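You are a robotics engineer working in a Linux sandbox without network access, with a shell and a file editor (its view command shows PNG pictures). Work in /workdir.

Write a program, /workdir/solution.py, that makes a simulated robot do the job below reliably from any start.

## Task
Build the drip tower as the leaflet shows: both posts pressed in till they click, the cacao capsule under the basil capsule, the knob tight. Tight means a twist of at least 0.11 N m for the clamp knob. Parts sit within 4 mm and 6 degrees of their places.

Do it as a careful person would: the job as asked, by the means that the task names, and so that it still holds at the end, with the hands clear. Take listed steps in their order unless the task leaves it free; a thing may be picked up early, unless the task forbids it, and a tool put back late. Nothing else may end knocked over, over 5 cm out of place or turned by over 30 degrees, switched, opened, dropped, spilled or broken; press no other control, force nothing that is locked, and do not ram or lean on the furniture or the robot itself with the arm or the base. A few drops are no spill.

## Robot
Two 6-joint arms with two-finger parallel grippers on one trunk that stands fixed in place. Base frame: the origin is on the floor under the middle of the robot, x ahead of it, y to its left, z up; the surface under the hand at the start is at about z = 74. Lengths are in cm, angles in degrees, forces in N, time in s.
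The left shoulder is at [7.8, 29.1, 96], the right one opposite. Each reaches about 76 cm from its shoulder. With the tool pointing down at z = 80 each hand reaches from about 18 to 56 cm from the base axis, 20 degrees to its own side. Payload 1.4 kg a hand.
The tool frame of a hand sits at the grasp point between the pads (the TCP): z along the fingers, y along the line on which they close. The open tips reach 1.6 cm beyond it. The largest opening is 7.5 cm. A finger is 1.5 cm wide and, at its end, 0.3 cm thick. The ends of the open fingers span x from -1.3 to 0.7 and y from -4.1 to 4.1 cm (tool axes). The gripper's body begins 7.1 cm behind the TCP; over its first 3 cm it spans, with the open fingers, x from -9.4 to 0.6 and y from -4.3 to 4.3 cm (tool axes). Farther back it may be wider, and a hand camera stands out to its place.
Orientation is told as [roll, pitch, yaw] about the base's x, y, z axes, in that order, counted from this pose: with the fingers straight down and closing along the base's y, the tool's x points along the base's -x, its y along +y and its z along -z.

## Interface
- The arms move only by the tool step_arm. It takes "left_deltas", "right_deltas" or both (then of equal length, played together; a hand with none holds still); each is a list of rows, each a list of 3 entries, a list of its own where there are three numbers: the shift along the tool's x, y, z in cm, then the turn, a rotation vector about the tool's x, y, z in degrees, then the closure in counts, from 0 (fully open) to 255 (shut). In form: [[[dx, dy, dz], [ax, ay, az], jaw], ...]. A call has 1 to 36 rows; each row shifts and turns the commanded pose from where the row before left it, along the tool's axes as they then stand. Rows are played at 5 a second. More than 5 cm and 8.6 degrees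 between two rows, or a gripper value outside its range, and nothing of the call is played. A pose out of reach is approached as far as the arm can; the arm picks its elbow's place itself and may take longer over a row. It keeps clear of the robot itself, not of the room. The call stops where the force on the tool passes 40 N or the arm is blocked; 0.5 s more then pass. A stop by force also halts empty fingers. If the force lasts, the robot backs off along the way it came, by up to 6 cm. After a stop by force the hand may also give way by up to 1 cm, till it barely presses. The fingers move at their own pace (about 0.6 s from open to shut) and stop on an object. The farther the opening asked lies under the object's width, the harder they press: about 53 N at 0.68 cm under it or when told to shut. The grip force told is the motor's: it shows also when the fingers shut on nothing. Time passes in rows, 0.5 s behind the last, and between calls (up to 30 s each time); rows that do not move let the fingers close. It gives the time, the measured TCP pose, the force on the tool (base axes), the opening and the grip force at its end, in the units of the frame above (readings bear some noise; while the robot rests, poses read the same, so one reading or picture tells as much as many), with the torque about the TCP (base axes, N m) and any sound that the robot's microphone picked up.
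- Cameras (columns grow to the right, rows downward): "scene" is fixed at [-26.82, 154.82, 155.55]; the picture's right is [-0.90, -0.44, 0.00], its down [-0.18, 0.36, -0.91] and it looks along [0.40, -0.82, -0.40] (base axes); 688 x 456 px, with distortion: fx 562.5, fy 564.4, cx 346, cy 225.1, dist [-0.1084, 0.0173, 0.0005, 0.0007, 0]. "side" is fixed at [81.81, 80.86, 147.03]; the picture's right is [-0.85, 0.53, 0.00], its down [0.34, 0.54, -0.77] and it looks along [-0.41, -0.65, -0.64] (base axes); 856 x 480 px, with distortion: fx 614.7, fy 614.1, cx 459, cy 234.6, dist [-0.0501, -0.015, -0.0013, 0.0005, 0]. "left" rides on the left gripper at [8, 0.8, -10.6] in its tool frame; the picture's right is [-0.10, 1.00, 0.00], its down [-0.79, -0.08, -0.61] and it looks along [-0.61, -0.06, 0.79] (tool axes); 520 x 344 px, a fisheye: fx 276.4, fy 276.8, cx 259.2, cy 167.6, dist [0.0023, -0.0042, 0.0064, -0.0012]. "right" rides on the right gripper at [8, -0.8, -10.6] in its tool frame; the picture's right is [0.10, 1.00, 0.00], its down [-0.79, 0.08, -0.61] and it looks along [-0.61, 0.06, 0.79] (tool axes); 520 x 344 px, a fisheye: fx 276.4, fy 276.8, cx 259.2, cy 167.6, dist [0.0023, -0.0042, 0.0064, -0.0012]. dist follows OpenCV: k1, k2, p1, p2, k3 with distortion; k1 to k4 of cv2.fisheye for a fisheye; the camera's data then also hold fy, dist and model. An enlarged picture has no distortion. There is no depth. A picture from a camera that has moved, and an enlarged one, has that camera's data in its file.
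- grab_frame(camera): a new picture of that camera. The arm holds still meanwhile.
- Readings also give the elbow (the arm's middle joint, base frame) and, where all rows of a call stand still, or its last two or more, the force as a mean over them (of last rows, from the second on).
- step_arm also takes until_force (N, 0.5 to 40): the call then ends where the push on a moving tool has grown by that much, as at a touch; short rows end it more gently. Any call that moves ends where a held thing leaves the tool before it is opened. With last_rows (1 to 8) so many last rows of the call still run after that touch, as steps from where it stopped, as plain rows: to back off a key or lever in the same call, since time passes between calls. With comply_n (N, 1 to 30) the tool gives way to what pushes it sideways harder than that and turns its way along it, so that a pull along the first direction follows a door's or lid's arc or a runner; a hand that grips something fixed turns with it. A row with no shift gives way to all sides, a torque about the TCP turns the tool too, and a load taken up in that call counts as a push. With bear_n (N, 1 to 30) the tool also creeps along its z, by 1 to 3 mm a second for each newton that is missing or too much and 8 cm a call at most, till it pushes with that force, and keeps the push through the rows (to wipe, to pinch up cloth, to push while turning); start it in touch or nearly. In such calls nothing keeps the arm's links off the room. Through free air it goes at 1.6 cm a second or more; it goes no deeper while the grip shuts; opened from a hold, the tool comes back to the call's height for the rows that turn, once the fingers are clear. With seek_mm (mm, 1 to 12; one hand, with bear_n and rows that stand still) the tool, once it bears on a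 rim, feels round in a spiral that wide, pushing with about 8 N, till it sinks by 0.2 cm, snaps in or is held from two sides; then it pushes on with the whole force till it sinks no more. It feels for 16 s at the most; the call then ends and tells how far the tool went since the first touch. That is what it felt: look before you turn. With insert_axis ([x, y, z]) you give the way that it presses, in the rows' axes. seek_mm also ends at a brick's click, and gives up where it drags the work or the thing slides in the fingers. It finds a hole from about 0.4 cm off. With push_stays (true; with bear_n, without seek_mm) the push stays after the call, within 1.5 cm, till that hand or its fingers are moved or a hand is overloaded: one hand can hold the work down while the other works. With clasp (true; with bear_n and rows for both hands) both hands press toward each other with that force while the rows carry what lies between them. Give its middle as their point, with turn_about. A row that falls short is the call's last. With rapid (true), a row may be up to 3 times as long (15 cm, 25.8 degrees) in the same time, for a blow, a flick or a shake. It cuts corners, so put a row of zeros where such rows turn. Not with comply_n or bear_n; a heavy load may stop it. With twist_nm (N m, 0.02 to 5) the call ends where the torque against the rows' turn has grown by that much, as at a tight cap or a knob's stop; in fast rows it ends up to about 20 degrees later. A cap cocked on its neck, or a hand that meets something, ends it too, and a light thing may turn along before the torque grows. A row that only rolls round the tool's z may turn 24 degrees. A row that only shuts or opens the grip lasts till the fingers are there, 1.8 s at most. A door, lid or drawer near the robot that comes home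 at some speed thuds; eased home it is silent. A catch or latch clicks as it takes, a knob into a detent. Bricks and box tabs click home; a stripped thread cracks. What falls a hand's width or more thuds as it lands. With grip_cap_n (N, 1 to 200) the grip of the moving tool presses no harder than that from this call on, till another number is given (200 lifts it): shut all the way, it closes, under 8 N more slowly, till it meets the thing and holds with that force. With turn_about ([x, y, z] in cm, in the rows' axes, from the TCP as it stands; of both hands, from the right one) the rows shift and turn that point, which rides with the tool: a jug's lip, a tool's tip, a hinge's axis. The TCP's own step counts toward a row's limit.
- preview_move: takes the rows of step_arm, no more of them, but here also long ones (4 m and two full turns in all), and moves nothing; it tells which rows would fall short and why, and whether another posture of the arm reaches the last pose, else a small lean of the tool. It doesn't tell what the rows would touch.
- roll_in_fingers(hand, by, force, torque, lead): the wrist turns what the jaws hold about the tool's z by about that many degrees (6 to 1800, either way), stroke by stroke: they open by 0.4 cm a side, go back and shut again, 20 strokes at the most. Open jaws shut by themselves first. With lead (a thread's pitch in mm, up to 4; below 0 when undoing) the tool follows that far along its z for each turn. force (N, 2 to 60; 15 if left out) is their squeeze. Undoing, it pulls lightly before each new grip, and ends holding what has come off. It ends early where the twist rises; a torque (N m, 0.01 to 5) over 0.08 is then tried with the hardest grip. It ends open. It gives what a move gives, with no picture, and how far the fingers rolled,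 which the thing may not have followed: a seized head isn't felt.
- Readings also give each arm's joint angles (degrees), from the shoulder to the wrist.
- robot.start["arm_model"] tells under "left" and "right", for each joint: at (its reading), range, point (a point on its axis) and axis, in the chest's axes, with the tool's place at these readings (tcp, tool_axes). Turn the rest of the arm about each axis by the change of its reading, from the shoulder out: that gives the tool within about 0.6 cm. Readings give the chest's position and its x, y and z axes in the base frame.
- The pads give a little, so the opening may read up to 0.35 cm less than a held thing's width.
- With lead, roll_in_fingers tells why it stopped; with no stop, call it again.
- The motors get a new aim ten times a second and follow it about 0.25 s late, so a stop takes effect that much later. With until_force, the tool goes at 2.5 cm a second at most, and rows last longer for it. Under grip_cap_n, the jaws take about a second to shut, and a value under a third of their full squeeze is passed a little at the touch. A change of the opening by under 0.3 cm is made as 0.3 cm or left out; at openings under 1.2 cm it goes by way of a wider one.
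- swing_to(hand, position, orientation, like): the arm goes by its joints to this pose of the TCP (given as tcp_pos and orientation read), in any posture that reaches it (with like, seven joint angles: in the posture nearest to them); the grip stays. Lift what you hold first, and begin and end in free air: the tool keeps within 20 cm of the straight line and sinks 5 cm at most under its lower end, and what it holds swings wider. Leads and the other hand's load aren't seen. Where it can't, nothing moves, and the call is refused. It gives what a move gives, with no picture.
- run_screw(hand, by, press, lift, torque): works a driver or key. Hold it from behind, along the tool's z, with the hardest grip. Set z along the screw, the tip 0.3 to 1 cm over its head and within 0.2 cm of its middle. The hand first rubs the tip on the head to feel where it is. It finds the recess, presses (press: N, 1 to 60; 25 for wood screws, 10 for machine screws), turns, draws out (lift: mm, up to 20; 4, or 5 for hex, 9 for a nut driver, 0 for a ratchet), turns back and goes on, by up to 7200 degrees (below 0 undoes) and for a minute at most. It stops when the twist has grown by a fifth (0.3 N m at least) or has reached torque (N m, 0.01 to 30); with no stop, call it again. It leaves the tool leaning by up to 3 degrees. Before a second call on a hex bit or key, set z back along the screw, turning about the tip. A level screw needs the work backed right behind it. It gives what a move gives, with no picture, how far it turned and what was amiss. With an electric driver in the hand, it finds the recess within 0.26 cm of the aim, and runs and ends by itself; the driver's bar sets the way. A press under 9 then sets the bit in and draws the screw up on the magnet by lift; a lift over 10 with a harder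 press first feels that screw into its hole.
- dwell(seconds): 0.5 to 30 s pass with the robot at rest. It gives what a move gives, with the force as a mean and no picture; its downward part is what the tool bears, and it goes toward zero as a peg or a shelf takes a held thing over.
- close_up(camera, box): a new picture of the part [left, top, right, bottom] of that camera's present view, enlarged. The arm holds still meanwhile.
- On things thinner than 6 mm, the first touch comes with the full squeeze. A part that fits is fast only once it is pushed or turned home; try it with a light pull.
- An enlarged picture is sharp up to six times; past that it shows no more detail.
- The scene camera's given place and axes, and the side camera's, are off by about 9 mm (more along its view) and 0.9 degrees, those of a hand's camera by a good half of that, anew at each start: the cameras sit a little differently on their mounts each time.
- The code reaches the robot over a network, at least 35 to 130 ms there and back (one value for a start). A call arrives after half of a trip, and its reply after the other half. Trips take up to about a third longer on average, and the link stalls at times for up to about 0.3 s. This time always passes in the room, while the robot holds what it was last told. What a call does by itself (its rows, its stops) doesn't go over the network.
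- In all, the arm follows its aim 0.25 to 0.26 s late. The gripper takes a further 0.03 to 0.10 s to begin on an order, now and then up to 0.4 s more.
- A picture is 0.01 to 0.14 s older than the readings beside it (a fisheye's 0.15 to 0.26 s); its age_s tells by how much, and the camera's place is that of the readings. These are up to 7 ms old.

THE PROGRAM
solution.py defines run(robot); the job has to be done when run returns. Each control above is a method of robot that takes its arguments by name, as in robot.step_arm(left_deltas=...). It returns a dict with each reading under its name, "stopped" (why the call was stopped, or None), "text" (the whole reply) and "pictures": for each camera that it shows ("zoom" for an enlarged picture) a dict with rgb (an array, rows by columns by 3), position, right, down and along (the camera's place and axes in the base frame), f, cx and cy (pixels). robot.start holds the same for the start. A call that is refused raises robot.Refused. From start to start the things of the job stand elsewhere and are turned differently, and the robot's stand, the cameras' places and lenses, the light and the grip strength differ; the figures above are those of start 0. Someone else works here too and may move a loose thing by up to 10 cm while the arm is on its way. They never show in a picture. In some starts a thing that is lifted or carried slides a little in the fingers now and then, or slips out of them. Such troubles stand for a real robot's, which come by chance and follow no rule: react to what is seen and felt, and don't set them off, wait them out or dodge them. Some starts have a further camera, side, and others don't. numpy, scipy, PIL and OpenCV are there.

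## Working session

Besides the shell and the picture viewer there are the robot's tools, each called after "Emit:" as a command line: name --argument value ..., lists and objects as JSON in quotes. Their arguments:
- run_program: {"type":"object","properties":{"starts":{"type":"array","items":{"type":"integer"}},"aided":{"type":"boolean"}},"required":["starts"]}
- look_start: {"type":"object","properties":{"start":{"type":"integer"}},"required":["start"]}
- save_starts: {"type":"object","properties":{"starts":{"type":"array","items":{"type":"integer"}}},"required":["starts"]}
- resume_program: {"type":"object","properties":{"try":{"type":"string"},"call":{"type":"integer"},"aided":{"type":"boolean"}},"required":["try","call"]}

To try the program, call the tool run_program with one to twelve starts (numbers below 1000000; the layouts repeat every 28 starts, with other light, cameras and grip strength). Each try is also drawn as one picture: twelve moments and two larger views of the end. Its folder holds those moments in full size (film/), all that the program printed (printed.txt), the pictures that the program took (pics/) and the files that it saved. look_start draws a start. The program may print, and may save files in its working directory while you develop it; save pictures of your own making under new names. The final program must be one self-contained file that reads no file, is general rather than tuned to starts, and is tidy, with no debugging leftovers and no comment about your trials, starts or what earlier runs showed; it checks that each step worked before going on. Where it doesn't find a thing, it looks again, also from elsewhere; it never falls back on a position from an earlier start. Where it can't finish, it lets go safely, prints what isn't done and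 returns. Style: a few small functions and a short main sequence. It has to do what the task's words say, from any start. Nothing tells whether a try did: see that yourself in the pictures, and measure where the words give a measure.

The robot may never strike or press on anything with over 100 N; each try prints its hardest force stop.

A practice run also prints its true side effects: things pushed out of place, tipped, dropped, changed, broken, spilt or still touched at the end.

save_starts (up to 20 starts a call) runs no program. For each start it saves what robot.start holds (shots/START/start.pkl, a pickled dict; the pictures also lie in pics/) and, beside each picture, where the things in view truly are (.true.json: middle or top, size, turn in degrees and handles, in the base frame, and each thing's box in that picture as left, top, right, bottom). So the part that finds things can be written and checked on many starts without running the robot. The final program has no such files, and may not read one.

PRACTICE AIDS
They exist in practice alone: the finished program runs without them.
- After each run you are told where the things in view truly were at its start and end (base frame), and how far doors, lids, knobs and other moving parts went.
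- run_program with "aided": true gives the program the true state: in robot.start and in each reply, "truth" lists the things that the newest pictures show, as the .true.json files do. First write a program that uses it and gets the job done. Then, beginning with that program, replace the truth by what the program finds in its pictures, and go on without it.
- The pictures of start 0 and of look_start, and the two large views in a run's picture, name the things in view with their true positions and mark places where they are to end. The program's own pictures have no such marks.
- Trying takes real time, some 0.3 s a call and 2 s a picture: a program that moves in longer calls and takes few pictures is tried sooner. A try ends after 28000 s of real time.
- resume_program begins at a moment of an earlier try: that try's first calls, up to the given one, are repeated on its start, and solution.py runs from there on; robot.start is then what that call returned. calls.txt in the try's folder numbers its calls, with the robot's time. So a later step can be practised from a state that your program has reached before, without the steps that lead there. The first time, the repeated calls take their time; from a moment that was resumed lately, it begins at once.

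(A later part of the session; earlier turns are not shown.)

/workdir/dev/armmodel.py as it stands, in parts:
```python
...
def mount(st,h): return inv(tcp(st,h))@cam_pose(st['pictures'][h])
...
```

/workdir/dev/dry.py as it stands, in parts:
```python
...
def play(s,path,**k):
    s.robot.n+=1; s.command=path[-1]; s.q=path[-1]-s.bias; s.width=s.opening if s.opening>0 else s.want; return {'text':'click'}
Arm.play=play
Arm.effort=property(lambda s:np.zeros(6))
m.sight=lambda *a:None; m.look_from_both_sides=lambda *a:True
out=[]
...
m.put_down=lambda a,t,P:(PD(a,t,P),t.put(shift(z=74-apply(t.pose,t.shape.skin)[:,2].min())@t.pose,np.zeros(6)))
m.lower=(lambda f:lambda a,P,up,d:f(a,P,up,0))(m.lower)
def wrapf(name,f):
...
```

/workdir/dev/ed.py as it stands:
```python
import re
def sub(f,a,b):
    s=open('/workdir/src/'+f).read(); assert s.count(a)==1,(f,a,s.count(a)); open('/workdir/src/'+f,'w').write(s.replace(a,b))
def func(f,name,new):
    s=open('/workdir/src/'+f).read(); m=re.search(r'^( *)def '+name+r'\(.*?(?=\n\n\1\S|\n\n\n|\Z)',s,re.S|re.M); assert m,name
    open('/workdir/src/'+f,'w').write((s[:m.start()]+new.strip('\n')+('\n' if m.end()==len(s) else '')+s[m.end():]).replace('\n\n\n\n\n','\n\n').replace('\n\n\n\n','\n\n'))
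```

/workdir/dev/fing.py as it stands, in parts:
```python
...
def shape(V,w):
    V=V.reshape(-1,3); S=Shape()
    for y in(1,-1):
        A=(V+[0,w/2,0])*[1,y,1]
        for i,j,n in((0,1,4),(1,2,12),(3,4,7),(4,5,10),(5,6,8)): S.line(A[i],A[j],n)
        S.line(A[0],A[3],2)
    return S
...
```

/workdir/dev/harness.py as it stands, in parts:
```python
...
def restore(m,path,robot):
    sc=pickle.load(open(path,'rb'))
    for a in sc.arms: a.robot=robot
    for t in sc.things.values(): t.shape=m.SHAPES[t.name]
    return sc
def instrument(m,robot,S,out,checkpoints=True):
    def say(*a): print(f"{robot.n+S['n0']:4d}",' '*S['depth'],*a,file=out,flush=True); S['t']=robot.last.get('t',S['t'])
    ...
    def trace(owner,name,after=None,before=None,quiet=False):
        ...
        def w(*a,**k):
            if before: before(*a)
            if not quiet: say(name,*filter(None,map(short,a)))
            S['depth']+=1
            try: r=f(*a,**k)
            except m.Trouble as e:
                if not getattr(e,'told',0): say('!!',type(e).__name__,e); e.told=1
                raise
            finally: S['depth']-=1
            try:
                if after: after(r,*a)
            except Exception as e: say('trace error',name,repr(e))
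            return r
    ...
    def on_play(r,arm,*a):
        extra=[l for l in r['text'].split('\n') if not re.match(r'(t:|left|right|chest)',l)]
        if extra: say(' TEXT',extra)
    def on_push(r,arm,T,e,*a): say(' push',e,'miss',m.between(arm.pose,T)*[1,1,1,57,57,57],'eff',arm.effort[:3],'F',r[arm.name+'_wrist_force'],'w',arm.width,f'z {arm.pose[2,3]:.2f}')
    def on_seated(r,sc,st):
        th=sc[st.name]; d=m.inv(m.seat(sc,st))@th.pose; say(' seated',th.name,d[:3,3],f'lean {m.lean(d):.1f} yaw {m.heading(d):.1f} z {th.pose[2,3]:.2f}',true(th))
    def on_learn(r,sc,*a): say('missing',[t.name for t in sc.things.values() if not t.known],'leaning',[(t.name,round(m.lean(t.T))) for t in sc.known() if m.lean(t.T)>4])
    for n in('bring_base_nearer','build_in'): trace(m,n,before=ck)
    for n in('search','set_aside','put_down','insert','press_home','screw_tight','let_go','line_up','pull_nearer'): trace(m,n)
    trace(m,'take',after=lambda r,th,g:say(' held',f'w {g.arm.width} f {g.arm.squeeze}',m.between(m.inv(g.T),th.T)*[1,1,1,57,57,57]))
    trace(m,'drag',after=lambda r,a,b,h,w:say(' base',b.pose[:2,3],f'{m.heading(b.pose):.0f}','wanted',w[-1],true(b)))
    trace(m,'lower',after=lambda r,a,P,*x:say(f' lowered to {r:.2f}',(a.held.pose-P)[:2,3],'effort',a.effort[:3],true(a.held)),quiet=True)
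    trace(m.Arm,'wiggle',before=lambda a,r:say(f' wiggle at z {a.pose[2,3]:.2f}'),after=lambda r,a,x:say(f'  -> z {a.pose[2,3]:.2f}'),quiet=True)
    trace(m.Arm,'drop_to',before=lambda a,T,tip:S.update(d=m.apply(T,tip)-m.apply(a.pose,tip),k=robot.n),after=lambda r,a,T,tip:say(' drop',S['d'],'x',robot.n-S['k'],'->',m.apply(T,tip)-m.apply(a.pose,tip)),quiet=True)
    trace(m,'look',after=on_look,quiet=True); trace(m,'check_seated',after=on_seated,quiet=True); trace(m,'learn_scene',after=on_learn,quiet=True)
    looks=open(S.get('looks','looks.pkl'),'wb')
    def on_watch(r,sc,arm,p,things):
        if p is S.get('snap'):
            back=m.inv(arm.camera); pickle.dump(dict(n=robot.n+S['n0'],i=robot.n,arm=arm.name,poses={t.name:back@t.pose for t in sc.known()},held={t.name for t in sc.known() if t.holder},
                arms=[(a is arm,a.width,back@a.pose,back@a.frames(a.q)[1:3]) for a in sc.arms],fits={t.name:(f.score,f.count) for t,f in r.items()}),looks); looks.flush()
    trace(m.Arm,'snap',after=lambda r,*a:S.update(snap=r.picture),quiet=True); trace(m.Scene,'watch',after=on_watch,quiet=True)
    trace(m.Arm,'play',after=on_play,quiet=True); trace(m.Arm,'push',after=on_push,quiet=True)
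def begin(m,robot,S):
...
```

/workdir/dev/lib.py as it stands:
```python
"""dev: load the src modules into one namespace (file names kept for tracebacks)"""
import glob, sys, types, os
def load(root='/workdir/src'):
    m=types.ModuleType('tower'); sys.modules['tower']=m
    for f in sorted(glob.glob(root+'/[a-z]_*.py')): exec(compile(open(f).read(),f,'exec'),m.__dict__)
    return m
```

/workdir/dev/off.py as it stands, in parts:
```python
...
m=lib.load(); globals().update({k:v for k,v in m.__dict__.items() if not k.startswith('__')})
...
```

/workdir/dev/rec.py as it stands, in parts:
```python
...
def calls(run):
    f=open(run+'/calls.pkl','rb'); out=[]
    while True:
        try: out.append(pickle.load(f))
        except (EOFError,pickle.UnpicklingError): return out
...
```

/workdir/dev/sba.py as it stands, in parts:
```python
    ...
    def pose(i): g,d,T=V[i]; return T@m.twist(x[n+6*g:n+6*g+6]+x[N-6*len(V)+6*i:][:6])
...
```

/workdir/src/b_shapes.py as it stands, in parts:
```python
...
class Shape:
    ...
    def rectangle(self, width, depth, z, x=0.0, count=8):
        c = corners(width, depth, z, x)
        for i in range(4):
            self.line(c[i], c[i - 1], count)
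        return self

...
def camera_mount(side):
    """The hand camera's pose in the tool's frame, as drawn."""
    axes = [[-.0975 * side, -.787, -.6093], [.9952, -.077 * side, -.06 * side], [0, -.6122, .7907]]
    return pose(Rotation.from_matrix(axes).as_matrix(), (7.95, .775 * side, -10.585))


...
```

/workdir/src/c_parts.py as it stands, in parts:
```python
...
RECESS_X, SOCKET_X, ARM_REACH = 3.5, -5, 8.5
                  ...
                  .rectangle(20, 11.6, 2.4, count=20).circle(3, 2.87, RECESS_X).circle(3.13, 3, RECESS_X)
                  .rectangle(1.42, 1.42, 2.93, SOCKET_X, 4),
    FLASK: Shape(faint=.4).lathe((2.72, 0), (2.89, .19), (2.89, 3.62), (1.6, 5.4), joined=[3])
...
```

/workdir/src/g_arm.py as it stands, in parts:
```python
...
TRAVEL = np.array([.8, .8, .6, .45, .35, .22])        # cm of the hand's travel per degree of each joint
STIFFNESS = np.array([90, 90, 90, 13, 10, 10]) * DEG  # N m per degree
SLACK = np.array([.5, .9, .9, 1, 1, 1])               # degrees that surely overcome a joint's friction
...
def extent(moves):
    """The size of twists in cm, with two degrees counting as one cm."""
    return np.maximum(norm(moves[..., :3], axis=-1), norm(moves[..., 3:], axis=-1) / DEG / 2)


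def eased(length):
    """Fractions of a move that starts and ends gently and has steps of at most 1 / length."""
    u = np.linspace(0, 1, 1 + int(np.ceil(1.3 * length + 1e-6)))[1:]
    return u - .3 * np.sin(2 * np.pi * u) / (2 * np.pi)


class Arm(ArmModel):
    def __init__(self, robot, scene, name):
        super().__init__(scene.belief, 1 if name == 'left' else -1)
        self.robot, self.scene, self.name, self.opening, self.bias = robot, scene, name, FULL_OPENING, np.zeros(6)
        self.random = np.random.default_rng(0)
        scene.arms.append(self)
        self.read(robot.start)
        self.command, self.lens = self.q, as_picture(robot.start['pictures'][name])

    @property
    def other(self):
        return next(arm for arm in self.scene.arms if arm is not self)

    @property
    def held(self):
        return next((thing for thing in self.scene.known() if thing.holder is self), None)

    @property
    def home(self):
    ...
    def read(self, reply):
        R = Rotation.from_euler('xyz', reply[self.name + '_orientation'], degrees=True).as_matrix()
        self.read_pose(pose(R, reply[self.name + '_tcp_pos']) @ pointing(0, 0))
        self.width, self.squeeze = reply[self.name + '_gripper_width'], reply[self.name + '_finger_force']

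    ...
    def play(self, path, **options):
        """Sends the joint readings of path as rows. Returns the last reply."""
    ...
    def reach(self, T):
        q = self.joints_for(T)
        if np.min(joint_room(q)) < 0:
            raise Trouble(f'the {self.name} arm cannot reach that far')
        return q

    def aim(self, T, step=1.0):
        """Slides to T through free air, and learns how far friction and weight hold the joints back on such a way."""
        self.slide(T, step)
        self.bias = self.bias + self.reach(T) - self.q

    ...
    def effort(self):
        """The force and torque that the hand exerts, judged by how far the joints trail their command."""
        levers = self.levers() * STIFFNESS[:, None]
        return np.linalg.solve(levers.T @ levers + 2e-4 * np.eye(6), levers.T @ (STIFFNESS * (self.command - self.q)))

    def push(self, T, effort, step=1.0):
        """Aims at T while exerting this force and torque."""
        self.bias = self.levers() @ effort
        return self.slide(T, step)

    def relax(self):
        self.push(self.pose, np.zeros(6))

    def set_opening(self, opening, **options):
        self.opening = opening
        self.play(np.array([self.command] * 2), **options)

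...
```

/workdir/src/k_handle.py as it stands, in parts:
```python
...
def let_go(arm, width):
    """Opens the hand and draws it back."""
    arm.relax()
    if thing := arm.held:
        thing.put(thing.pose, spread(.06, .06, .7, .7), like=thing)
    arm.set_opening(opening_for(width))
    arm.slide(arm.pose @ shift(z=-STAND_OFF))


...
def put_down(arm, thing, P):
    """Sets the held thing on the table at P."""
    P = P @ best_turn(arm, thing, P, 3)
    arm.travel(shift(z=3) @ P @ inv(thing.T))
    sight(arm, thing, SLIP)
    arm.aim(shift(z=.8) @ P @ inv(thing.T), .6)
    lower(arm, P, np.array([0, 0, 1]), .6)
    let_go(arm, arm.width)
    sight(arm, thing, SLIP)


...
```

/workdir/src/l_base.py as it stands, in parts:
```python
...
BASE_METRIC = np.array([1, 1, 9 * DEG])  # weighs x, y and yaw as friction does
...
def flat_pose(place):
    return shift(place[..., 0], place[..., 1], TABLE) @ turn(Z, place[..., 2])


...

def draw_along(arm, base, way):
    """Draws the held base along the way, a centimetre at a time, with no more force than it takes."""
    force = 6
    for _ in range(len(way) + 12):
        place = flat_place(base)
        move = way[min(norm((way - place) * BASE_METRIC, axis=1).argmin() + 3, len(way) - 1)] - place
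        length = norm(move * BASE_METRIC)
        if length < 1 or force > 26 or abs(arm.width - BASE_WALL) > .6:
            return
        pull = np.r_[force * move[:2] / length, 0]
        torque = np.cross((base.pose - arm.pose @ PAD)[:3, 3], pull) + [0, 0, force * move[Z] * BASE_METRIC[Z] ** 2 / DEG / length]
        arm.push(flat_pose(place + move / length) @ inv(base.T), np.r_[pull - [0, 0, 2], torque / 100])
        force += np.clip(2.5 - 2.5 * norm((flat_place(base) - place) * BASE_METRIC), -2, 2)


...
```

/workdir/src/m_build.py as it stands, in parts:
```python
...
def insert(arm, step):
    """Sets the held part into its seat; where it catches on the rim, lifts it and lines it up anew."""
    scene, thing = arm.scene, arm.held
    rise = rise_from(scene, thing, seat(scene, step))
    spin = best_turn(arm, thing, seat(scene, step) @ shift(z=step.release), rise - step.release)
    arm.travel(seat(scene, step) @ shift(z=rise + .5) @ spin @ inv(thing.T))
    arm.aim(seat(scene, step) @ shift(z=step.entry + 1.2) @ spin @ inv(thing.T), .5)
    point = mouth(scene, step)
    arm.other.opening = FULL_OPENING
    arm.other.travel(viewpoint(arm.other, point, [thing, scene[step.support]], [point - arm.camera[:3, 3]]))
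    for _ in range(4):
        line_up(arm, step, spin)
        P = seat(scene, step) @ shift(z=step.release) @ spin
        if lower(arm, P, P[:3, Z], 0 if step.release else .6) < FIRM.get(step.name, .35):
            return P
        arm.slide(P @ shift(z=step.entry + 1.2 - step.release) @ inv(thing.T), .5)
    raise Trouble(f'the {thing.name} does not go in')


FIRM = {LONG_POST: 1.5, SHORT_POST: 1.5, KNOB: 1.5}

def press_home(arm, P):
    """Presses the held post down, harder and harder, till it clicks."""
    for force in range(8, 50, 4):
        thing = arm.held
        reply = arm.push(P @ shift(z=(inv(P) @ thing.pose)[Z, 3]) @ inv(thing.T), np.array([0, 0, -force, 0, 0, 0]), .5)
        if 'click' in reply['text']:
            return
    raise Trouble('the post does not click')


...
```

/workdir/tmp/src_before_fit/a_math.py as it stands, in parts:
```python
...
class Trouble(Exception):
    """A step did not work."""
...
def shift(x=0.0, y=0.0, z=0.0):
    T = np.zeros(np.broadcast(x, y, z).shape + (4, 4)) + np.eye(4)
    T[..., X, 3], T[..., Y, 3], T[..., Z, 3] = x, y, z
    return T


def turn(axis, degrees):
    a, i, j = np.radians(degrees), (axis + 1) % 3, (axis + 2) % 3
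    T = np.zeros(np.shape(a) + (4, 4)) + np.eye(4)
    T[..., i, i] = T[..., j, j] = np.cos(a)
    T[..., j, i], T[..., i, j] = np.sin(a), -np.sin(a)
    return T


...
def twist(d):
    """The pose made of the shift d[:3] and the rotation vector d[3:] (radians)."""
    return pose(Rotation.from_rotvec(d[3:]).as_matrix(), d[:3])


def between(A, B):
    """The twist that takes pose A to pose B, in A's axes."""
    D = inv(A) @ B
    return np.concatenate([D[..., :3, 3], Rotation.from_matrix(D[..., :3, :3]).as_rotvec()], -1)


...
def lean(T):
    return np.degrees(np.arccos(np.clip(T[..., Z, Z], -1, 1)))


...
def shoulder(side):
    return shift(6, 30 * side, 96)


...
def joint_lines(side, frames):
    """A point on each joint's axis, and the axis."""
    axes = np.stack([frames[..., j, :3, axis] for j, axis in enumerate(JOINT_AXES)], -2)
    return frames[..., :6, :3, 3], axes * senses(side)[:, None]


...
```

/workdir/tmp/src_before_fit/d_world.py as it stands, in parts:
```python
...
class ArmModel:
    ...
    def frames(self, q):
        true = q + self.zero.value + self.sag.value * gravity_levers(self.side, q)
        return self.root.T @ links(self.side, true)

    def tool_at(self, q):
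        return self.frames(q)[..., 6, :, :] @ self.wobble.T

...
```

```bash
cd /workdir/dev; cat > t11.py <<'E'
from off import *
L=rec.calls(glob.glob('../runs/'+sys.argv[1]+'*')[0]); a,b=int(sys.argv[2]),int(sys.argv[3])
for i in range(a,b+1):
    k,kw,r=L[i]
    if k!='step_arm': print(i,k); continue
    h='left' if 'left_deltas' in kw else 'right'; rows=kw[h+'_deltas']
    print(i,h,len(rows),np.sum([x[0] for x in rows],0),np.sum([x[1] for x in rows],0),r[h+'_tcp_pos'],r[h+'_orientation'],r[h+'_joint angles'],r[h+'_wrist_force'],r['stopped'])
print(L[b][2]['text'][:600])
E
python t11.py 017_start4 308 317; tail -3 ../runs/017_start4/calls.txt | cut -c1-300
```

```text
308 right 6 [ 1.01 -0.07  0.35] [ 0.03 -0.07  0.13] [45.02, -1.54, 88.21] [3.5, -70.4, 1.4] [47.4, 25.2, 0.0, 126.6, -36.2, 129.3, 18.2] [-0.8, -0.4, 2.6] None
309 right 6 [ 0.97 -0.03  0.32] [-0.  0.  0.] [45.13, -1.51, 88.14] [3.6, -71.8, 0.9] [47.7, 26.1, 0.0, 127.0, -38.9, 130.5, 17.5] [-4.4, -2.1, 5.5] None
310 right 24 [ 0. -0. -0.] [ 0.  0. -0.] [45.42, -1.41, 87.37] [5.6, -71.3, -0.5] [47.1, 27.6, 0.0, 126.9, -40.1, 129.1, 17.8] [0.4, -1.6, -3.1] None
311 right 6 [ 0.97 -0.03  0.32] [-0.01 -0.    0.  ] [45.44, -1.52, 87.12] [5.1, -71.7, -0.3] [47.2, 28.2, 0.0, 127.2, -41.4, 129.6, 17.5] [-4.1, -3.5, 5.9] None
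312 right 24 [ 0. -0. -0.] [ 0.  0. -0.] [45.4, -1.55, 86.87] [4.9, -71.9, -0.2] [47.3, 28.7, 0.0, 127.4, -42.3, 129.8, 17.4] [-5.3, -4.1, 4.5] None
313 right 16 [ 5.14 -1.52 -0.93] [ 1.02  9.61 -7.58] [45.05, -1.25, 86.46] [4.2, -70.1, 1.3] [47.4, 28.5, 0.0, 126.8, -39.4, 128.8, 18.4] [3.7, 2.9, 1.5] None
314 right 8 [ 2.98 -0.56  0.06] [ 0.18  4.18 -3.03] [44.83, -1.21, 86.06] [3.5, -69.8, 2.1] [47.7, 28.9, 0.0, 127.0, -39.6, 128.7, 18.5] [2.3, 1.7, 7.0] None
315 right 8 [ 2.91 -0.52  0.09] [ 0.18  4.21 -2.92] [44.7, -1.27, 85.76] [2.9, -69.9, 2.9] [47.8, 29.3, 0.0, 127.5, -40.7, 128.8, 18.1] [-2.0, -0.6, 14.9] None
316 right 8 [ 2.83 -0.53  0.07] [ 0.28  4.3  -2.87] [44.62, -1.14, 85.47] [1.3, -69.7, 4.9] [47.9, 29.8, 0.0, 127.4, -40.9, 128.6, 17.6] [-0.9, 0.1, 18.0] None
317 right 8 [ 2.8  -0.48  0.1 ] [ 0.24  4.31 -2.72] [44.92, -1.21, 86.29] [2.2, -72.1, 3.4] [48.1, 29.7, 0.0, 128.0, -44.2, 129.9, 16.3] [1.0, 0.0, 0.5] stopped in row 8 (right hand): the arm was blocked; the commanded pose is now the measured one
t: 432.1
left_tcp_pos: [48.63, 8.07, 84.42]
left_orientation: [1.7, -53.6, -101.9]
left_wrist_force: [-0.2, -0.4, 0.8]
left_moment: [0.01, 0.02, -0.02]
left_gripper_width: 7.52
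left_finger_force: 0.1
left_joint angles: [14.3, 47.0, 0.0, 77.2, 49.6, 36.6, -83.6]
left_elbow: [26.6, 24.7, 113.99]
right_tcp_pos: [44.92, -1.21, 86.29]
right_orientation: [2.2, -72.1, 3.4]
right_wrist_force: [1.0, 0.0, 0.5]
right_moment: [-0.4, -0.41, -0.32]
right_gripper_width: 2.76
right_finger_force: 48.7
right_joint angles: [48.1, 29.7, 0.0, 128.0, -44.2, 129.9, 16.3]
right_elbow: [16.1, -18.8, 118.91]
right join
315 427.3 s step_arm
316 429.4 s step_arm
317 432.1 s step_arm
```

```bash
cd /workdir/dev; python view.py 017_start1 271 274 275 283 284 257 258 263 264 2>&1; ls -la ../tmp/a.png
```

```text
-rw-r--r-- 1 agent agent 2885956 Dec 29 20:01 ../tmp/a.png
```

```bash
cd /workdir/dev; cat > t12.py <<'E'
from off import *
import harness as H
sc=H.restore(m,glob.glob('../runs/'+sys.argv[1]+'*')[0]+'/end.pkl',None)
for a in sc.arms: print(a.name,'tilt',180-lean(a.pose),'q',a.q,'zero',a.zero.value,'sag',a.sag.value,'root',between(shoulder(a.side),a.root.T)*[1,1,1,57,57,57],'mount',between(camera_mount(a.side),a.mount.T)*[1,1,1,57,57,57],a.held and (a.held.name,lean(a.held.pose),180-lean(a.held.T)))
E
python t12.py 017_start4; python t12.py 017_start1
```

```text
left tilt 54.86820902558149 q [ 14.28  47.14  76.99  49.81  36.62 -83.71] zero [-0.43  0.52  0.29 -0.02 -2.08  0.85] sag [0.   0.33 0.35 1.11 1.82 0.  ] root [-0.75  0.63  0.06  0.17 -1.28  0.24] mount [-0.36 -0.24 -0.18 -0.47  0.32 -0.33] None
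right tilt 69.10223785022269 q [ 48.06  29.66 128.05 -44.13 129.87  16.35] zero [-0.2   0.02 -0.36  3.18 -1.95  2.52] sag [ 0.    0.38 -0.01  1.46  1.68  0.  ] root [ 0.41 -0.21 -0.32 -0.15 -0.49 -0.11] mount [ 0.13  0.47  0.55 -0.13  0.03 -0.02] ('long post', 1.9397716078742946, 67.28204215458955)
left tilt 55.079720304578615 q [ 14.98  44.86  81.94  45.9   33.89 -84.22] zero [-0.32  0.59 -0.75  1.34  0.57  2.08] sag [0.   0.36 0.23 0.95 1.79 0.  ] root [-0.02  0.31 -0.07  0.11 -0.92  0.18] mount [-0.42  0.23  0.05 -0.12 -0.59  0.26] None
right tilt 34.76973263941406 q [ 37.49  30.99  93.51  27.47 106.6   25.68] zero [ 0.63 -0.2   0.04 -2.87  0.24 -0.  ] sag [ 0.    0.35 -0.09  1.11  1.63  0.  ] root [-0.59  0.11  0.08  0.12 -0.44  0.35] mount [ 0.15  0.23  0.19 -0.39 -0.16  0.41] ('long post', 0.7125068861031418, 35.37598917126118)
```

View /workdir/tmp/a.png

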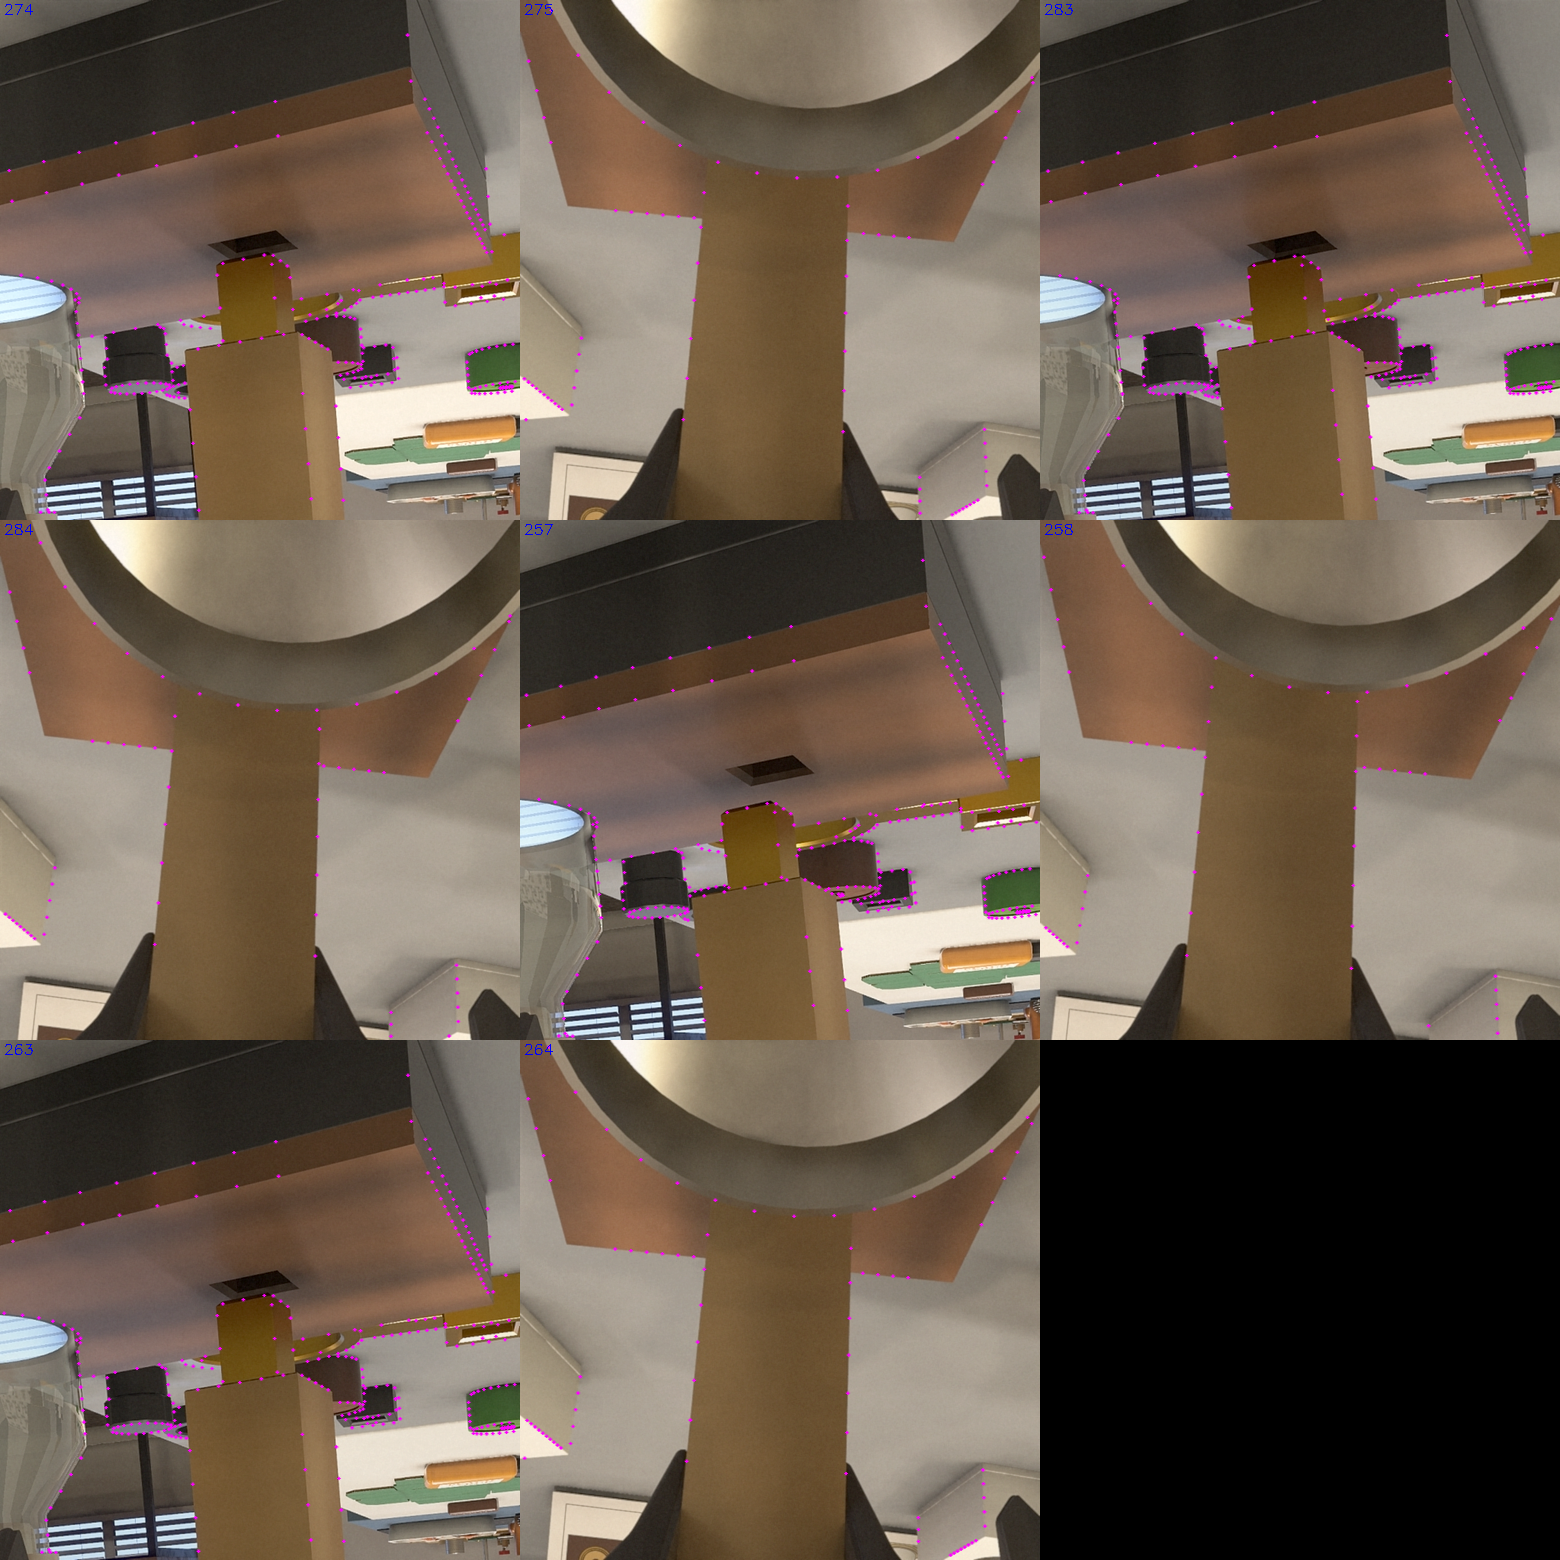

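```bash
cd /workdir/dev; python - <<'E'
from ed import *
func('g_arm.py','slide','''
    def slide(self, T, step=1.0, load=0):
        """Moves the tool straight to T, about step cm a row; load is added to the joints' aim. Returns the last reply."""
        start = self.tool_at(self.command)
        move = between(start, self.tool_at(self.reach(T) + self.bias + load))
        return self.play(self.reach(np.array([start @ twist(u * move) for u in eased(extent(move) / step)])))
''')
func('g_arm.py','wiggle','''
    def wiggle(self, centre, radius, yaw):
        """Circles and twists round the present aim, so that a part that has caught at centre slips in."""
        u = np.linspace(0, 1, 25)[1:]
        swell = np.sin(np.pi * u).clip(0) ** .5
        x, y = radius * swell * [np.cos(5 * np.pi * u), np.sin(5 * np.pi * u)]
        moves = shift(*centre) @ shift(x, y) @ turn(Z, yaw * swell * np.sin(8 * np.pi * u)) @ shift(*-centre)
        return self.play(self.command + self.reach(moves @ self.pose) - self.reach(self.pose))
''')
func('g_arm.py','levers','''
    def load(self, point, force, torque=(0, 0, 0)):
        """How far the joints give, in degrees, when the hand exerts a force (N) at the point and a torque (N cm)."""
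        points, axes = joint_lines(self.side, self.frames(self.q))
        return (np.cross(axes, point - points) @ force + axes @ torque) / STIFFNESS
''')
s=open('/workdir/src/g_arm.py').read()
a,b=s.index('    @property\n    def effort'),s.index('    def set_opening')
s=s[:a]+'''    def relax(self):
        """Takes back all push."""
        self.bias = np.zeros(6)
        self.slide(self.pose)

'''+s[b:]
s=s.replace("STIFFNESS = np.array([90, 90, 90, 13, 10, 10]) * DEG  # N m per degree","STIFFNESS = np.array([157, 157, 157, 23, 17.5, 17.5])  # N cm per degree")
open('/workdir/src/g_arm.py','w').write(s)
sub('l_base.py','''        pull = np.r_[force * move[:2] / length, 0]
        torque = np.cross((base.pose - arm.pose @ PAD)[:3, 3], pull) + [0, 0, force * move[Z] * BASE_METRIC[Z] ** 2 / DEG / length]
        arm.push(flat_pose(place + move / length) @ inv(base.T), np.r_[pull - [0, 0, 2], torque / 100])
''','''        x, y, torque = force * move / length * BASE_METRIC ** 2 / [1, 1, DEG]
        load = arm.load(base.middle, (x, y, 0), (0, 0, torque)) + arm.load(arm.pose[:3, 3], (0, 0, -2))
        arm.slide(flat_pose(place + move / length) @ inv(base.T), load=load)
''')
sub('l_base.py','    draw_along(arm, base, way)\n    arm.relax()','    arm.relax()\n    draw_along(arm, base, way)\n    arm.relax()')
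func('k_handle.py','lower','''
def lower(arm, P, up, most):
    """Lowers the held thing along up to P, pressing with up to most N where it sticks. Returns how far above P it stays."""
    thing, force, step = arm.held, 0, .4

    def height():
        return (thing.pose - P)[:3, 3] @ up
    while force <= most and height() > -.6 and (height() > .25 or force < min(most, 3)):
        before = height()
        arm.slide(shift(*(before - step) * up) @ P @ inv(thing.T), .3, arm.load(P[:3, 3], -force * up))
        if force > 2 and before - height() < step / 2:
            arm.wiggle(thing.pose[:3, 3], .3 + force / 30, 3 * (thing.shape.symmetry < 24))
        stuck = before - height() < step / 2
        force, step = (force + 1.5, .3) if stuck else (max(force - 1.5, 0), np.clip(height(), .3, min(step + .1, 1)))
    return height()
''')
sub('k_handle.py','lower(arm, P, np.array([0, 0, 1]), .6)','lower(arm, P, np.array([0, 0, 1]), 3)')
sub('m_build.py','lower(arm, P, P[:3, Z], 0 if step.release else .6) < FIRM.get(step.name, .35)','lower(arm, P, P[:3, Z], 12 if step.name in FIRM else 6) < FIRM.get(step.name, .35)')
func('m_build.py','press_home','''
def press_home(arm, P):
    """Presses the held post down, harder and harder, till it clicks."""
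    for force in range(12, 40, 3):
        reply = arm.slide(arm.pose, .5, arm.load(P[:3, 3], -force * P[:3, Z]))
        if 'heard' in reply['text']:
            return
    raise Trouble('the post does not click')
''')
s=open('harness.py').read()
import re
s=re.sub(r"    def on_push.*\n","""    def on_slide(r,arm,T,step=1,load=0):
        if np.any(load): say(' push',m.between(arm.pose,T)*[1,1,1,57,57,57],'F',r[arm.name+'_wrist_force'],'w',arm.width,f'z {arm.pose[2,3]:.2f}',(f'foot {arm.held.pose[:3,3]} lean {m.lean(arm.held.pose):.1f}' if arm.held else ''))
""",s)
s=s.replace("trace(m.Arm,'push',after=on_push,quiet=True)","trace(m.Arm,'slide',after=on_slide,quiet=True)")
s=s.replace("if after: after(r,*a)","if after: after(r,*a,**(k if name=='slide' else {}))")
s=s.replace("(a.held.pose-P)[:2,3],'effort',a.effort[:3],","(a.held.pose-P)[:2,3],")
s=s.replace("before=lambda a,r:say(f' wiggle at z {a.pose[2,3]:.2f}'),after=lambda r,a,x:say(f'  -> z {a.pose[2,3]:.2f}')","after=lambda r,a,*x:say(f' wiggle -> z {a.pose[2,3]:.2f}',a.held.pose[:3,3])")
open('harness.py','w').write(s)
s=open('dry.py').read()
s=s.replace("Arm.effort=property(lambda s:np.zeros(6))\n","SL=Arm.slide; Arm.slide=lambda s,T,step=1,load=0:SL(s,T,step)\n").replace("{'text':'click'}","{'text':'heard: snap'}")
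s=s.replace("m.lower=(lambda f:lambda a,P,up,d:f(a,P,up,0))(m.lower)","m.lower=lambda a,P,up,d:(a.slide(P@inv(a.held.T)),0)[1]")
open('dry.py','w').write(s)
sub('c_parts.py',".rectangle(1.42, 1.42, 2.93, SOCKET_X, 4)",".rectangle(1.44, 1.44, 2.98, SOCKET_X, 4)")
E
grep -n "release" ../src/m_build.py; export OMP_NUM_THREADS=1 OPENBLAS_NUM_THREADS=1; timeout 500 python dry.py 1; ls ../runs/017*/ck*
```

```text
5:Step = namedtuple('Step', 'name support x z entry release')  # entry: how far over its seat the part begins to go in
58:    spin = best_turn(arm, thing, seat(scene, step) @ shift(z=step.release), rise - step.release)
66:        P = seat(scene, step) @ shift(z=step.release) @ spin
69:        arm.slide(P @ shift(z=step.entry + 1.2 - step.release) @ inv(thing.T), .5)
91:    thing.put(seat(scene, step) if step.release else thing.pose, spread(.1, .2, 1.5, 1.5), like=thing)
104:    grasp = plan_transfer(scene, thing, ways, seat(scene, step) @ shift(z=step.release), step.entry - step.release + 2.5)
1 11s small:r15(1) >(42,-38) large:r15(2) >(51,-17) drag:l10x15 | flask:l20(1) funne:l45(3) long:r35(2) small:r25(2) short:r35(3) glass:l25(2) filte:l25(2) cacao:r20(2) basil:r25(2) sprea:l25(2) large:r30(3) knob:l35(2) reser:l30(2) lid:l35(2) needl:r40(4)
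../runs/017_start1/ck_118_141.1.pkl
../runs/017_start1/ck_142_177.9.pkl
../runs/017_start1/ck_173_223.7.pkl
../runs/017_start1/ck_207_275.5.pkl
../runs/017_start1/ck_239_327.3.pkl
../runs/017_start1/ck_94_76.0.pkl
../runs/017_start4/ck_118_137.0.pkl
../runs/017_start4/ck_152_183.0.pkl
../runs/017_start4/ck_200_246.8.pkl
../runs/017_start4/ck_244_307.4.pkl
../runs/017_start4/ck_94_68.9.pkl
```

```bash
cd /workdir/dev; python - <<'E'
from ed import *
sub('k_handle.py','def lower(arm, P, up, most):','def lower(arm, P, up, most, least=3):')
sub('k_handle.py','force < min(most, 3)','force < least')
sub('k_handle.py','''    """Lowers the held thing along up to P, pressing with up to most N where it sticks. Returns how far above P it stays."""''','''    """Lowers the held thing along up till it bears on P with the least force. Returns how far above P it stays.

    Where it sticks on the way, it is wiggled, and pressed with the most force at most.
    """''')
sub('m_build.py','12 if step.name in FIRM else 6)','12 if step.name in FIRM else 6, 0 if step.release else 3)')
E
```

```text
(no output)
```

Emit:
resume_program --try "017_start1" --call 239 --aided true

```text
start 1: the program ran to its end; ended at 1016 s after 454 calls; force stops 0; side effects: none; picture: runs/018_start1/film.png
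truly, at the start (base frame, cm): tower base middle [48.4, 6.6, 75.5], turned -167.0 degrees; small flask middle [52.3, 48.5, 77.2], turned -114.0 degrees; drip funnel middle [71.1, 16.2, 79.1], turned -93.0 degrees; small ring arm middle [39.7, -12.2, 74.8], turned -90.0 degrees; large ring arm middle [49.5, -9.9, 74.8], turned -88.0 degrees; infusion glass middle [40.7, 51.9, 77.4], turned -91.0 degrees; stem filter middle [33.0, 30.2, 77.6], turned -171.0 degrees; cacao capsule middle [43.0, -26.9, 75.1], turned 116.0 degrees; basil capsule middle [52.2, -40.9, 75.1], turned -11.0 degrees; drip spreader middle [53.6, 22.1, 74.8], turned -80.0 degrees; rum reservoir middle [36.1, 42.6, 77.7], turned 30.0 degrees; reservoir lid middle [46.9, 35.0, 74.8], turned -73.0 degrees; valve needle middle [68.0, -24.1, 78.5], turned -62.0 degrees; long post middle [61.9, -12.5, 84.0], turned -62.0 degrees; short post middle [64.9, -18.3, 83.0], turned -62.0 degrees; clamp knob middle [35.3, -22.8, 75.3], turned -105.0 degrees
truly, at the end (base frame, cm): tower base middle [40.3, -3.6, 75.5], turned -173.0 degrees; small flask middle [37.0, -4.1, 79.6], turned 159.0 degrees; drip funnel middle [37.0, -4.1, 83.5], turned -113.0 degrees; small ring arm middle [40.1, -3.7, 89.3], turned -173.0 degrees; large ring arm middle [40.0, -3.7, 99.2], turned -172.0 degrees; infusion glass middle [36.8, -4.1, 89.5], turned -172.0 degrees; stem filter middle [36.9, -4.0, 91.0], turned 122.0 degrees; cacao capsule middle [36.8, -4.0, 88.9], turned 155.0 degrees; basil capsule middle [36.9, -4.1, 91.0], turned 53.0 degrees; drip spreader middle [36.8, -4.1, 93.1], turned -117.0 degrees; rum reservoir middle [36.1, 42.6, 77.7], turned 30.0 degrees; reservoir lid middle [46.9, 35.0, 74.8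], turned -73.0 degrees; valve needle middle [67.9, -24.1, 78.5], turned -62.0 degrees; long post middle [45.3, -3.0, 82.5], turned -82.0 degrees; short post middle [45.3, -3.0, 94.7], turned -82.0 degrees; clamp knob middle [45.3, -3.0, 102.1], turned -85.0 degrees
ended: Trouble('the clamp knob does not sit right')
11 built; calls 454 wall 722 cpu 20
```

```bash
cd /workdir; dev/lg 018_start1 | grep -v "look\|line_up" 
```

```text
 239 build_in long post
 239 take long post right tilt35 cost2.2
 252 held w 2.76 f 53.7 [.02 -.07 .24 -.08 .16 -.01]
 252 insert right long post
 259 drop [.55 .42 -.38] x 1 -> [.03 . .03]
 263 drop [.21 -.12 .07] x 1 -> [-.01 -.01 .02]
 267 drop [.06 -.06 .02] x 1 -> [-.04 -.01 -.11]
 277 push [.16 .06 .25 -.07 .03 .12] F [-4.1, -2.7, 3.4] w 2.76 z 85.23 foot [45.48 -2.36 75.05] lean .1
 277 lowered to .11 [. -.08] true [45.3, -3.0, 82.6] yaw-83.0 tilt0 z[75.0, 90.2]
 277 press_home right
 278 push [-.21 -. -.04 .17 -.28 .43] F [-.6, -.2, 10.8] w 2.76 z 85.07 foot [45.28 -2.4 74.9] lean .3
 279 TEXT ['heard: snap']
 279 push [-.1 -.01 -.08 .01 . .17] F [-.3, 1.1, 14.2] w 2.76 z 84.95 foot [45.25 -2.42 74.78] lean .4
 279 let_go right 2.70
 285 seated long post [-.01 .02 .04] lean .2 yaw 90.2 z 74.98 true [45.3, -3.0, 82.5] yaw-82.0 tilt0 z[74.9, 90.1]
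 286 build_in small ring arm
 286 take small ring arm right tilt25 cost1.7
 299 held w 1.7 f 50.2 [.21 . -.04 -.16 -.46 .2]
 299 insert right small ring arm
 306 drop [.08 .1 -.64] x 1 -> [-.05 .01 -.06]
 315 push [.12 .1 .24 -.03 -.11 .2] F [-2.0, -.9, 1.8] w 1.7 z 90.24 foot [45.51 -2.34 88.51] lean .2
 315 lowered to -.05 [.02 -.09] true [40.2, -3.7, 89.3] yaw-172.0 tilt1 z[88.4, 90.2]
 315 let_go right 1.70
 321 seated small ring arm [-.02 .03 .03] lean 1.5 yaw .1 z 88.57 true [40.1, -3.7, 89.2] yaw-172.0 tilt2 z[88.2, 90.2]
 322 build_in short post
 322 take short post right tilt40 cost2.7
 335 held w 2.72 f 53.3 [-.07 -.12 -.04 -.24 .6 .03]
 335 insert right short post
 344 drop [.26 .39 -.07] x 3 -> [-.06 .02 .1]
 348 drop [.12 -.04 .16] x 1 -> [-.01 .05 -.03]
 354 push [. .08 .03 .36 .17 .09] F [1.3, 1.8, .3] w 2.72 z 99.14 foot [45.48 -2.32 89.76] lean .4
 359 push [.03 .04 .05 .28 .07 .26] F [-1.1, .6, .1] w 2.72 z 97.69 foot [45.47 -2.3 88.31] lean .2
 361 push [.15 .11 .19 .22 .36 .17] F [-3.5, -3.1, -2.0] w 2.72 z 97.66 foot [45.53 -2.36 88.29] lean .5
 361 lowered to .12 [.06 -.09] true [45.2, -3.0, 94.8] yaw-82.0 tilt1 z[88.2, 101.4]
 361 press_home right
 362 push [-.22 .02 -.03 .44 -.18 .32] F [-.4, -.1, 10.5] w 2.72 z 97.49 foot [45.36 -2.39 88.12] lean .4
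 363 push [-.07 .08 -.05 .14 -.09 .32] F [-.5, -.4, 12.9] w 2.72 z 97.41 foot [45.34 -2.49 88.04] lean .3
 364 push [-.15 .08 .03 .07 -. -.16] F [.6, 2.1, 15.9] w 2.72 z 97.34 foot [45.21 -2.56 87.96] lean .4
 365 TEXT ['heard: snap']
 365 push [-.06 .03 -.15 .16 .2 .07] F [.5, 1.2, 16.8] w 2.72 z 97.18 foot [45.3 -2.57 87.81] lean .6
 365 let_go right 2.70
 371 seated short post [-.04 -.01 -.02] lean .3 yaw 90.9 z 88.15 true [45.3, -3.0, 94.7] yaw-82.0 tilt0 z[88.1, 101.2]
 372 build_in infusion glass
 372 take infusion glass left tilt25 cost1.4
 385 held w 5.12 f 21.6 [-.1 -.18 -.05 -1.22 -.65 -.04]
 385 insert left infusion glass
 395 drop [.32 -.18 -.39] x 4 -> [.01 -.14 .06]
 402 drop [.03 -.17 .06] x 4 -> [-.03 -.07 -.03]
 406 drop [-.02 -.13 -.02] x 1 -> [.07 .01 .04]
 417 push [-.19 -.04 -.02 -.22 -.3 -.17] F [-3.5, 4.2, -.4] w 5.12 z 92.57 foot [37.04 -3.34 86.03] lean .7
 419 push [.09 -.08 .24 -.18 .19 -.22] F [.2, -.1, 1.2] w 5.12 z 92.60 foot [37.2 -3.47 86.07] lean 1.2
 419 lowered to .07 [.05 .04] true [36.9, -4.0, 89.5] yaw-173.0 tilt1 z[86.0, 93.0]
 419 let_go left 5.14
 425 seated infusion glass [-.04 -.04 .03] lean .6 yaw 89.6 z 86.04 true [36.9, -4.1, 89.5] yaw-173.0 tilt1 z[86.0, 93.0]
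 426 build_in stem filter
 426 take stem filter left tilt25 cost2.3
 439 held w .48 f 22.1 [.16 .07 .04 -.28 .32 .42]
 439 insert left stem filter
 446 drop [-.01 -.16 -.39] x 1 -> [-.05 .02 .]
 460 push [.03 .04 .18 -.18 -.14 .] F [2.8, -2.7, 1.6] w .48 z 94.70 foot [37.07 -3.43 87.32] lean .4
 460 lowered to .08 [-.09 .02] true [36.8, -4.0, 91.0] yaw122.0 tilt1 z[87.3, 94.7]
 460 let_go left .50
 466 seated stem filter [.02 .01 .15] lean .0 yaw 104.7 z 87.38 true [36.8, -4.0, 91.0] yaw122.0 tilt1 z[87.3, 94.7]
 467 build_in cacao capsule
 467 take cacao capsule right tilt20 cost2.3
 479 held w 4.28 f 14.9 [-.1 -.03 . -.24 -.15 .02]
 479 insert right cacao capsule
 488 drop [. .16 -.26] x 3 -> [.01 -.06 -.02]
 492 drop [.1 -.11 .02] x 1 -> [-.04 -.01 -.]
 500 lowered to .15 [-.02 -.01] true [36.8, -4.1, 93.6] yaw154.0 tilt1 z[92.5, 94.7]
 500 let_go right 4.28
 506 seated cacao capsule [.11 -.1 -.05] lean .2 yaw .1 z 87.83 true [36.7, -4.0, 88.9] yaw155.0 tilt1 z[87.8, 90.0]
 507 build_in basil capsule
 507 take basil capsule right tilt25 cost2.3
 519 held w 4.26 f 14.8 [-.23 .04 -.01 .03 .51 -.04]
 519 insert right basil capsule
 528 drop [-.12 .15 -.75] x 3 -> [-. -.03 -.12]
 533 drop [.07 -.1 -.08] x 2 -> [.01 -.05 -.11]
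 538 drop [.08 -.03 -.07] x 2 -> [.02 .05 .13]
 545 drop [.13 -.04 .18] x 4 -> [-.04 .05 .01]
 552 push [-.3 -.05 -.11 .1 -.17 .15] F [-2.0, -2.4, -1.7] w 4.26 z 94.79 foot [36.85 -3.62 92.19] lean .4
 552 lowered to -.18 [-.18 -.16] true [36.6, -4.2, 93.2] yaw58.0 tilt0 z[92.1, 94.3]
 552 let_go right 4.28
 558 seated basil capsule [-.01 .08 -.07] lean .1 yaw -.4 z 89.99 true [36.8, -4.2, 91.0] yaw54.0 tilt1 z[89.9, 92.2]
 559 build_in drip spreader
 559 take drip spreader left tilt25 cost1.7
 571 held w 5.12 f 15.9 [-.13 .05 -.04 .11 .01 .03]
 571 insert left drip spreader
 580 drop [-.26 -.12 -.18] x 3 -> [.03 -.03 .04]
 584 drop [.13 -. .09] x 1 -> [.01 .03 -.01]
 595 push [.18 -.03 .19 -.24 .75 .28] F [1.9, -3.6, 3.3] w 5.12 z 94.57 foot [37.11 -3.49 92.43] lean 1.2
 595 lowered to .08 [.1 -.05] true [36.9, -4.1, 93.2] yaw-117.0 tilt1 z[92.3, 94.1]
 595 let_go left 5.15
 601 seated drip spreader [-.05 .03 .] lean .2 yaw 135.1 z 92.36 true [36.8, -4.1, 93.1] yaw-117.0 tilt1 z[92.3, 94.0]
 602 build_in large ring arm
 602 take large ring arm right tilt30 cost2.5
 615 held w 1.7 f 54.5 [-. .08 . .03 -.16 -.3]
 615 insert right large ring arm
 625 drop [.24 -.07 -.46] x 4 -> [-.07 .04 .12]
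 631 push [-.04 .05 .08 .06 . .21] F [1.1, -.8, .0] w 1.7 z 101.34 foot [45.42 -2.32 99.66] lean .1
 633 push [-.16 -. -.1 .06 -.39 .23] F [.9, 1.7, .9] w 1.7 z 100.68 foot [45.4 -2.27 98.97] lean .4
 636 push [.09 . .25 .36 .09 .04] F [-1.2, -1.0, .2] w 1.7 z 100.20 foot [45.44 -2.26 98.53] lean .3
 636 lowered to .00 [-.05 .01] true [40.0, -3.7, 99.3] yaw-172.0 tilt1 z[98.4, 100.1]
 636 let_go right 1.70
 642 seated large ring arm [-.03 -.01 .06] lean 1.7 yaw -.0 z 98.59 true [40.0, -3.7, 99.2] yaw-172.0 tilt2 z[98.1, 100.2]
 643 build_in clamp knob
 643 take clamp knob left tilt35 cost2.4
 658 held w 3.1 f 26.9 [.06 -.02 .04 -.15 -.23 -.38]
 658 insert left clamp knob
 666 drop [-.1 .19 -.53] x 2 -> [-.03 -.03 .03]
 673 push [.12 .13 .17 -.29 .7 -.34] F [-3.6, 2.9, -1.8] w 3.1 z 103.60 foot [45.43 -2.38 100.78] lean .8
 674 push [.2 -. .25 -.23 .71 -.25] F [3.5, -2.9, 4.2] w 3.1 z 103.63 foot [45.52 -2.28 100.82] lean .8
 675 wiggle -> z 103.58 [45.5 -2.3 100.77]
 676 push [.14 .02 .21 -.29 .7 -.34] F [-1.9, .5, 2.1] w 3.1 z 103.54 foot [45.48 -2.29 100.73] lean .8
 677 wiggle -> z 103.59 [45.53 -2.23 100.78]
 678 push [.15 .08 .19 -.28 .6 -.34] F [.8, -1.1, 6.8] w 3.1 z 103.54 foot [45.47 -2.34 100.72] lean .7
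 679 wiggle -> z 103.53 [45.47 -2.28 100.72]
 680 push [.16 .04 .22 -.12 .51 -.26] F [.2, -.7, 7.3] w 3.1 z 103.51 foot [45.48 -2.3 100.69] lean .6
 681 wiggle -> z 103.48 [45.48 -2.28 100.67]
 682 push [.12 .08 .23 -.18 .61 -.34] F [.0, -.4, 7.7] w 3.08 z 103.45 foot [45.43 -2.31 100.64] lean .7
 683 wiggle -> z 103.43 [45.47 -2.31 100.62]
 684 push [.14 .04 .22 -.3 .5 -.5] F [-1.6, .9, 8.5] w 3.08 z 103.40 foot [45.47 -2.3 100.58] lean .6
 685 wiggle -> z 103.37 [45.49 -2.28 100.56]
 686 push [.16 .06 .21 -.47 .4 -.74] F [-.5, .0, 12.3] w 3.08 z 103.34 foot [45.46 -2.33 100.52] lean .5
 687 wiggle -> z 103.30 [45.46 -2.29 100.48]
 687 lowered to .36 [-.03 -.03] true [45.3, -3.0, 102.1] yaw-85.0 tilt0 z[100.8, 103.4]
 687 screw_tight left
 687 let_go left
 693 !! Trouble the clamp knob does not sit right
 693 Traceback (most recent call last):
```

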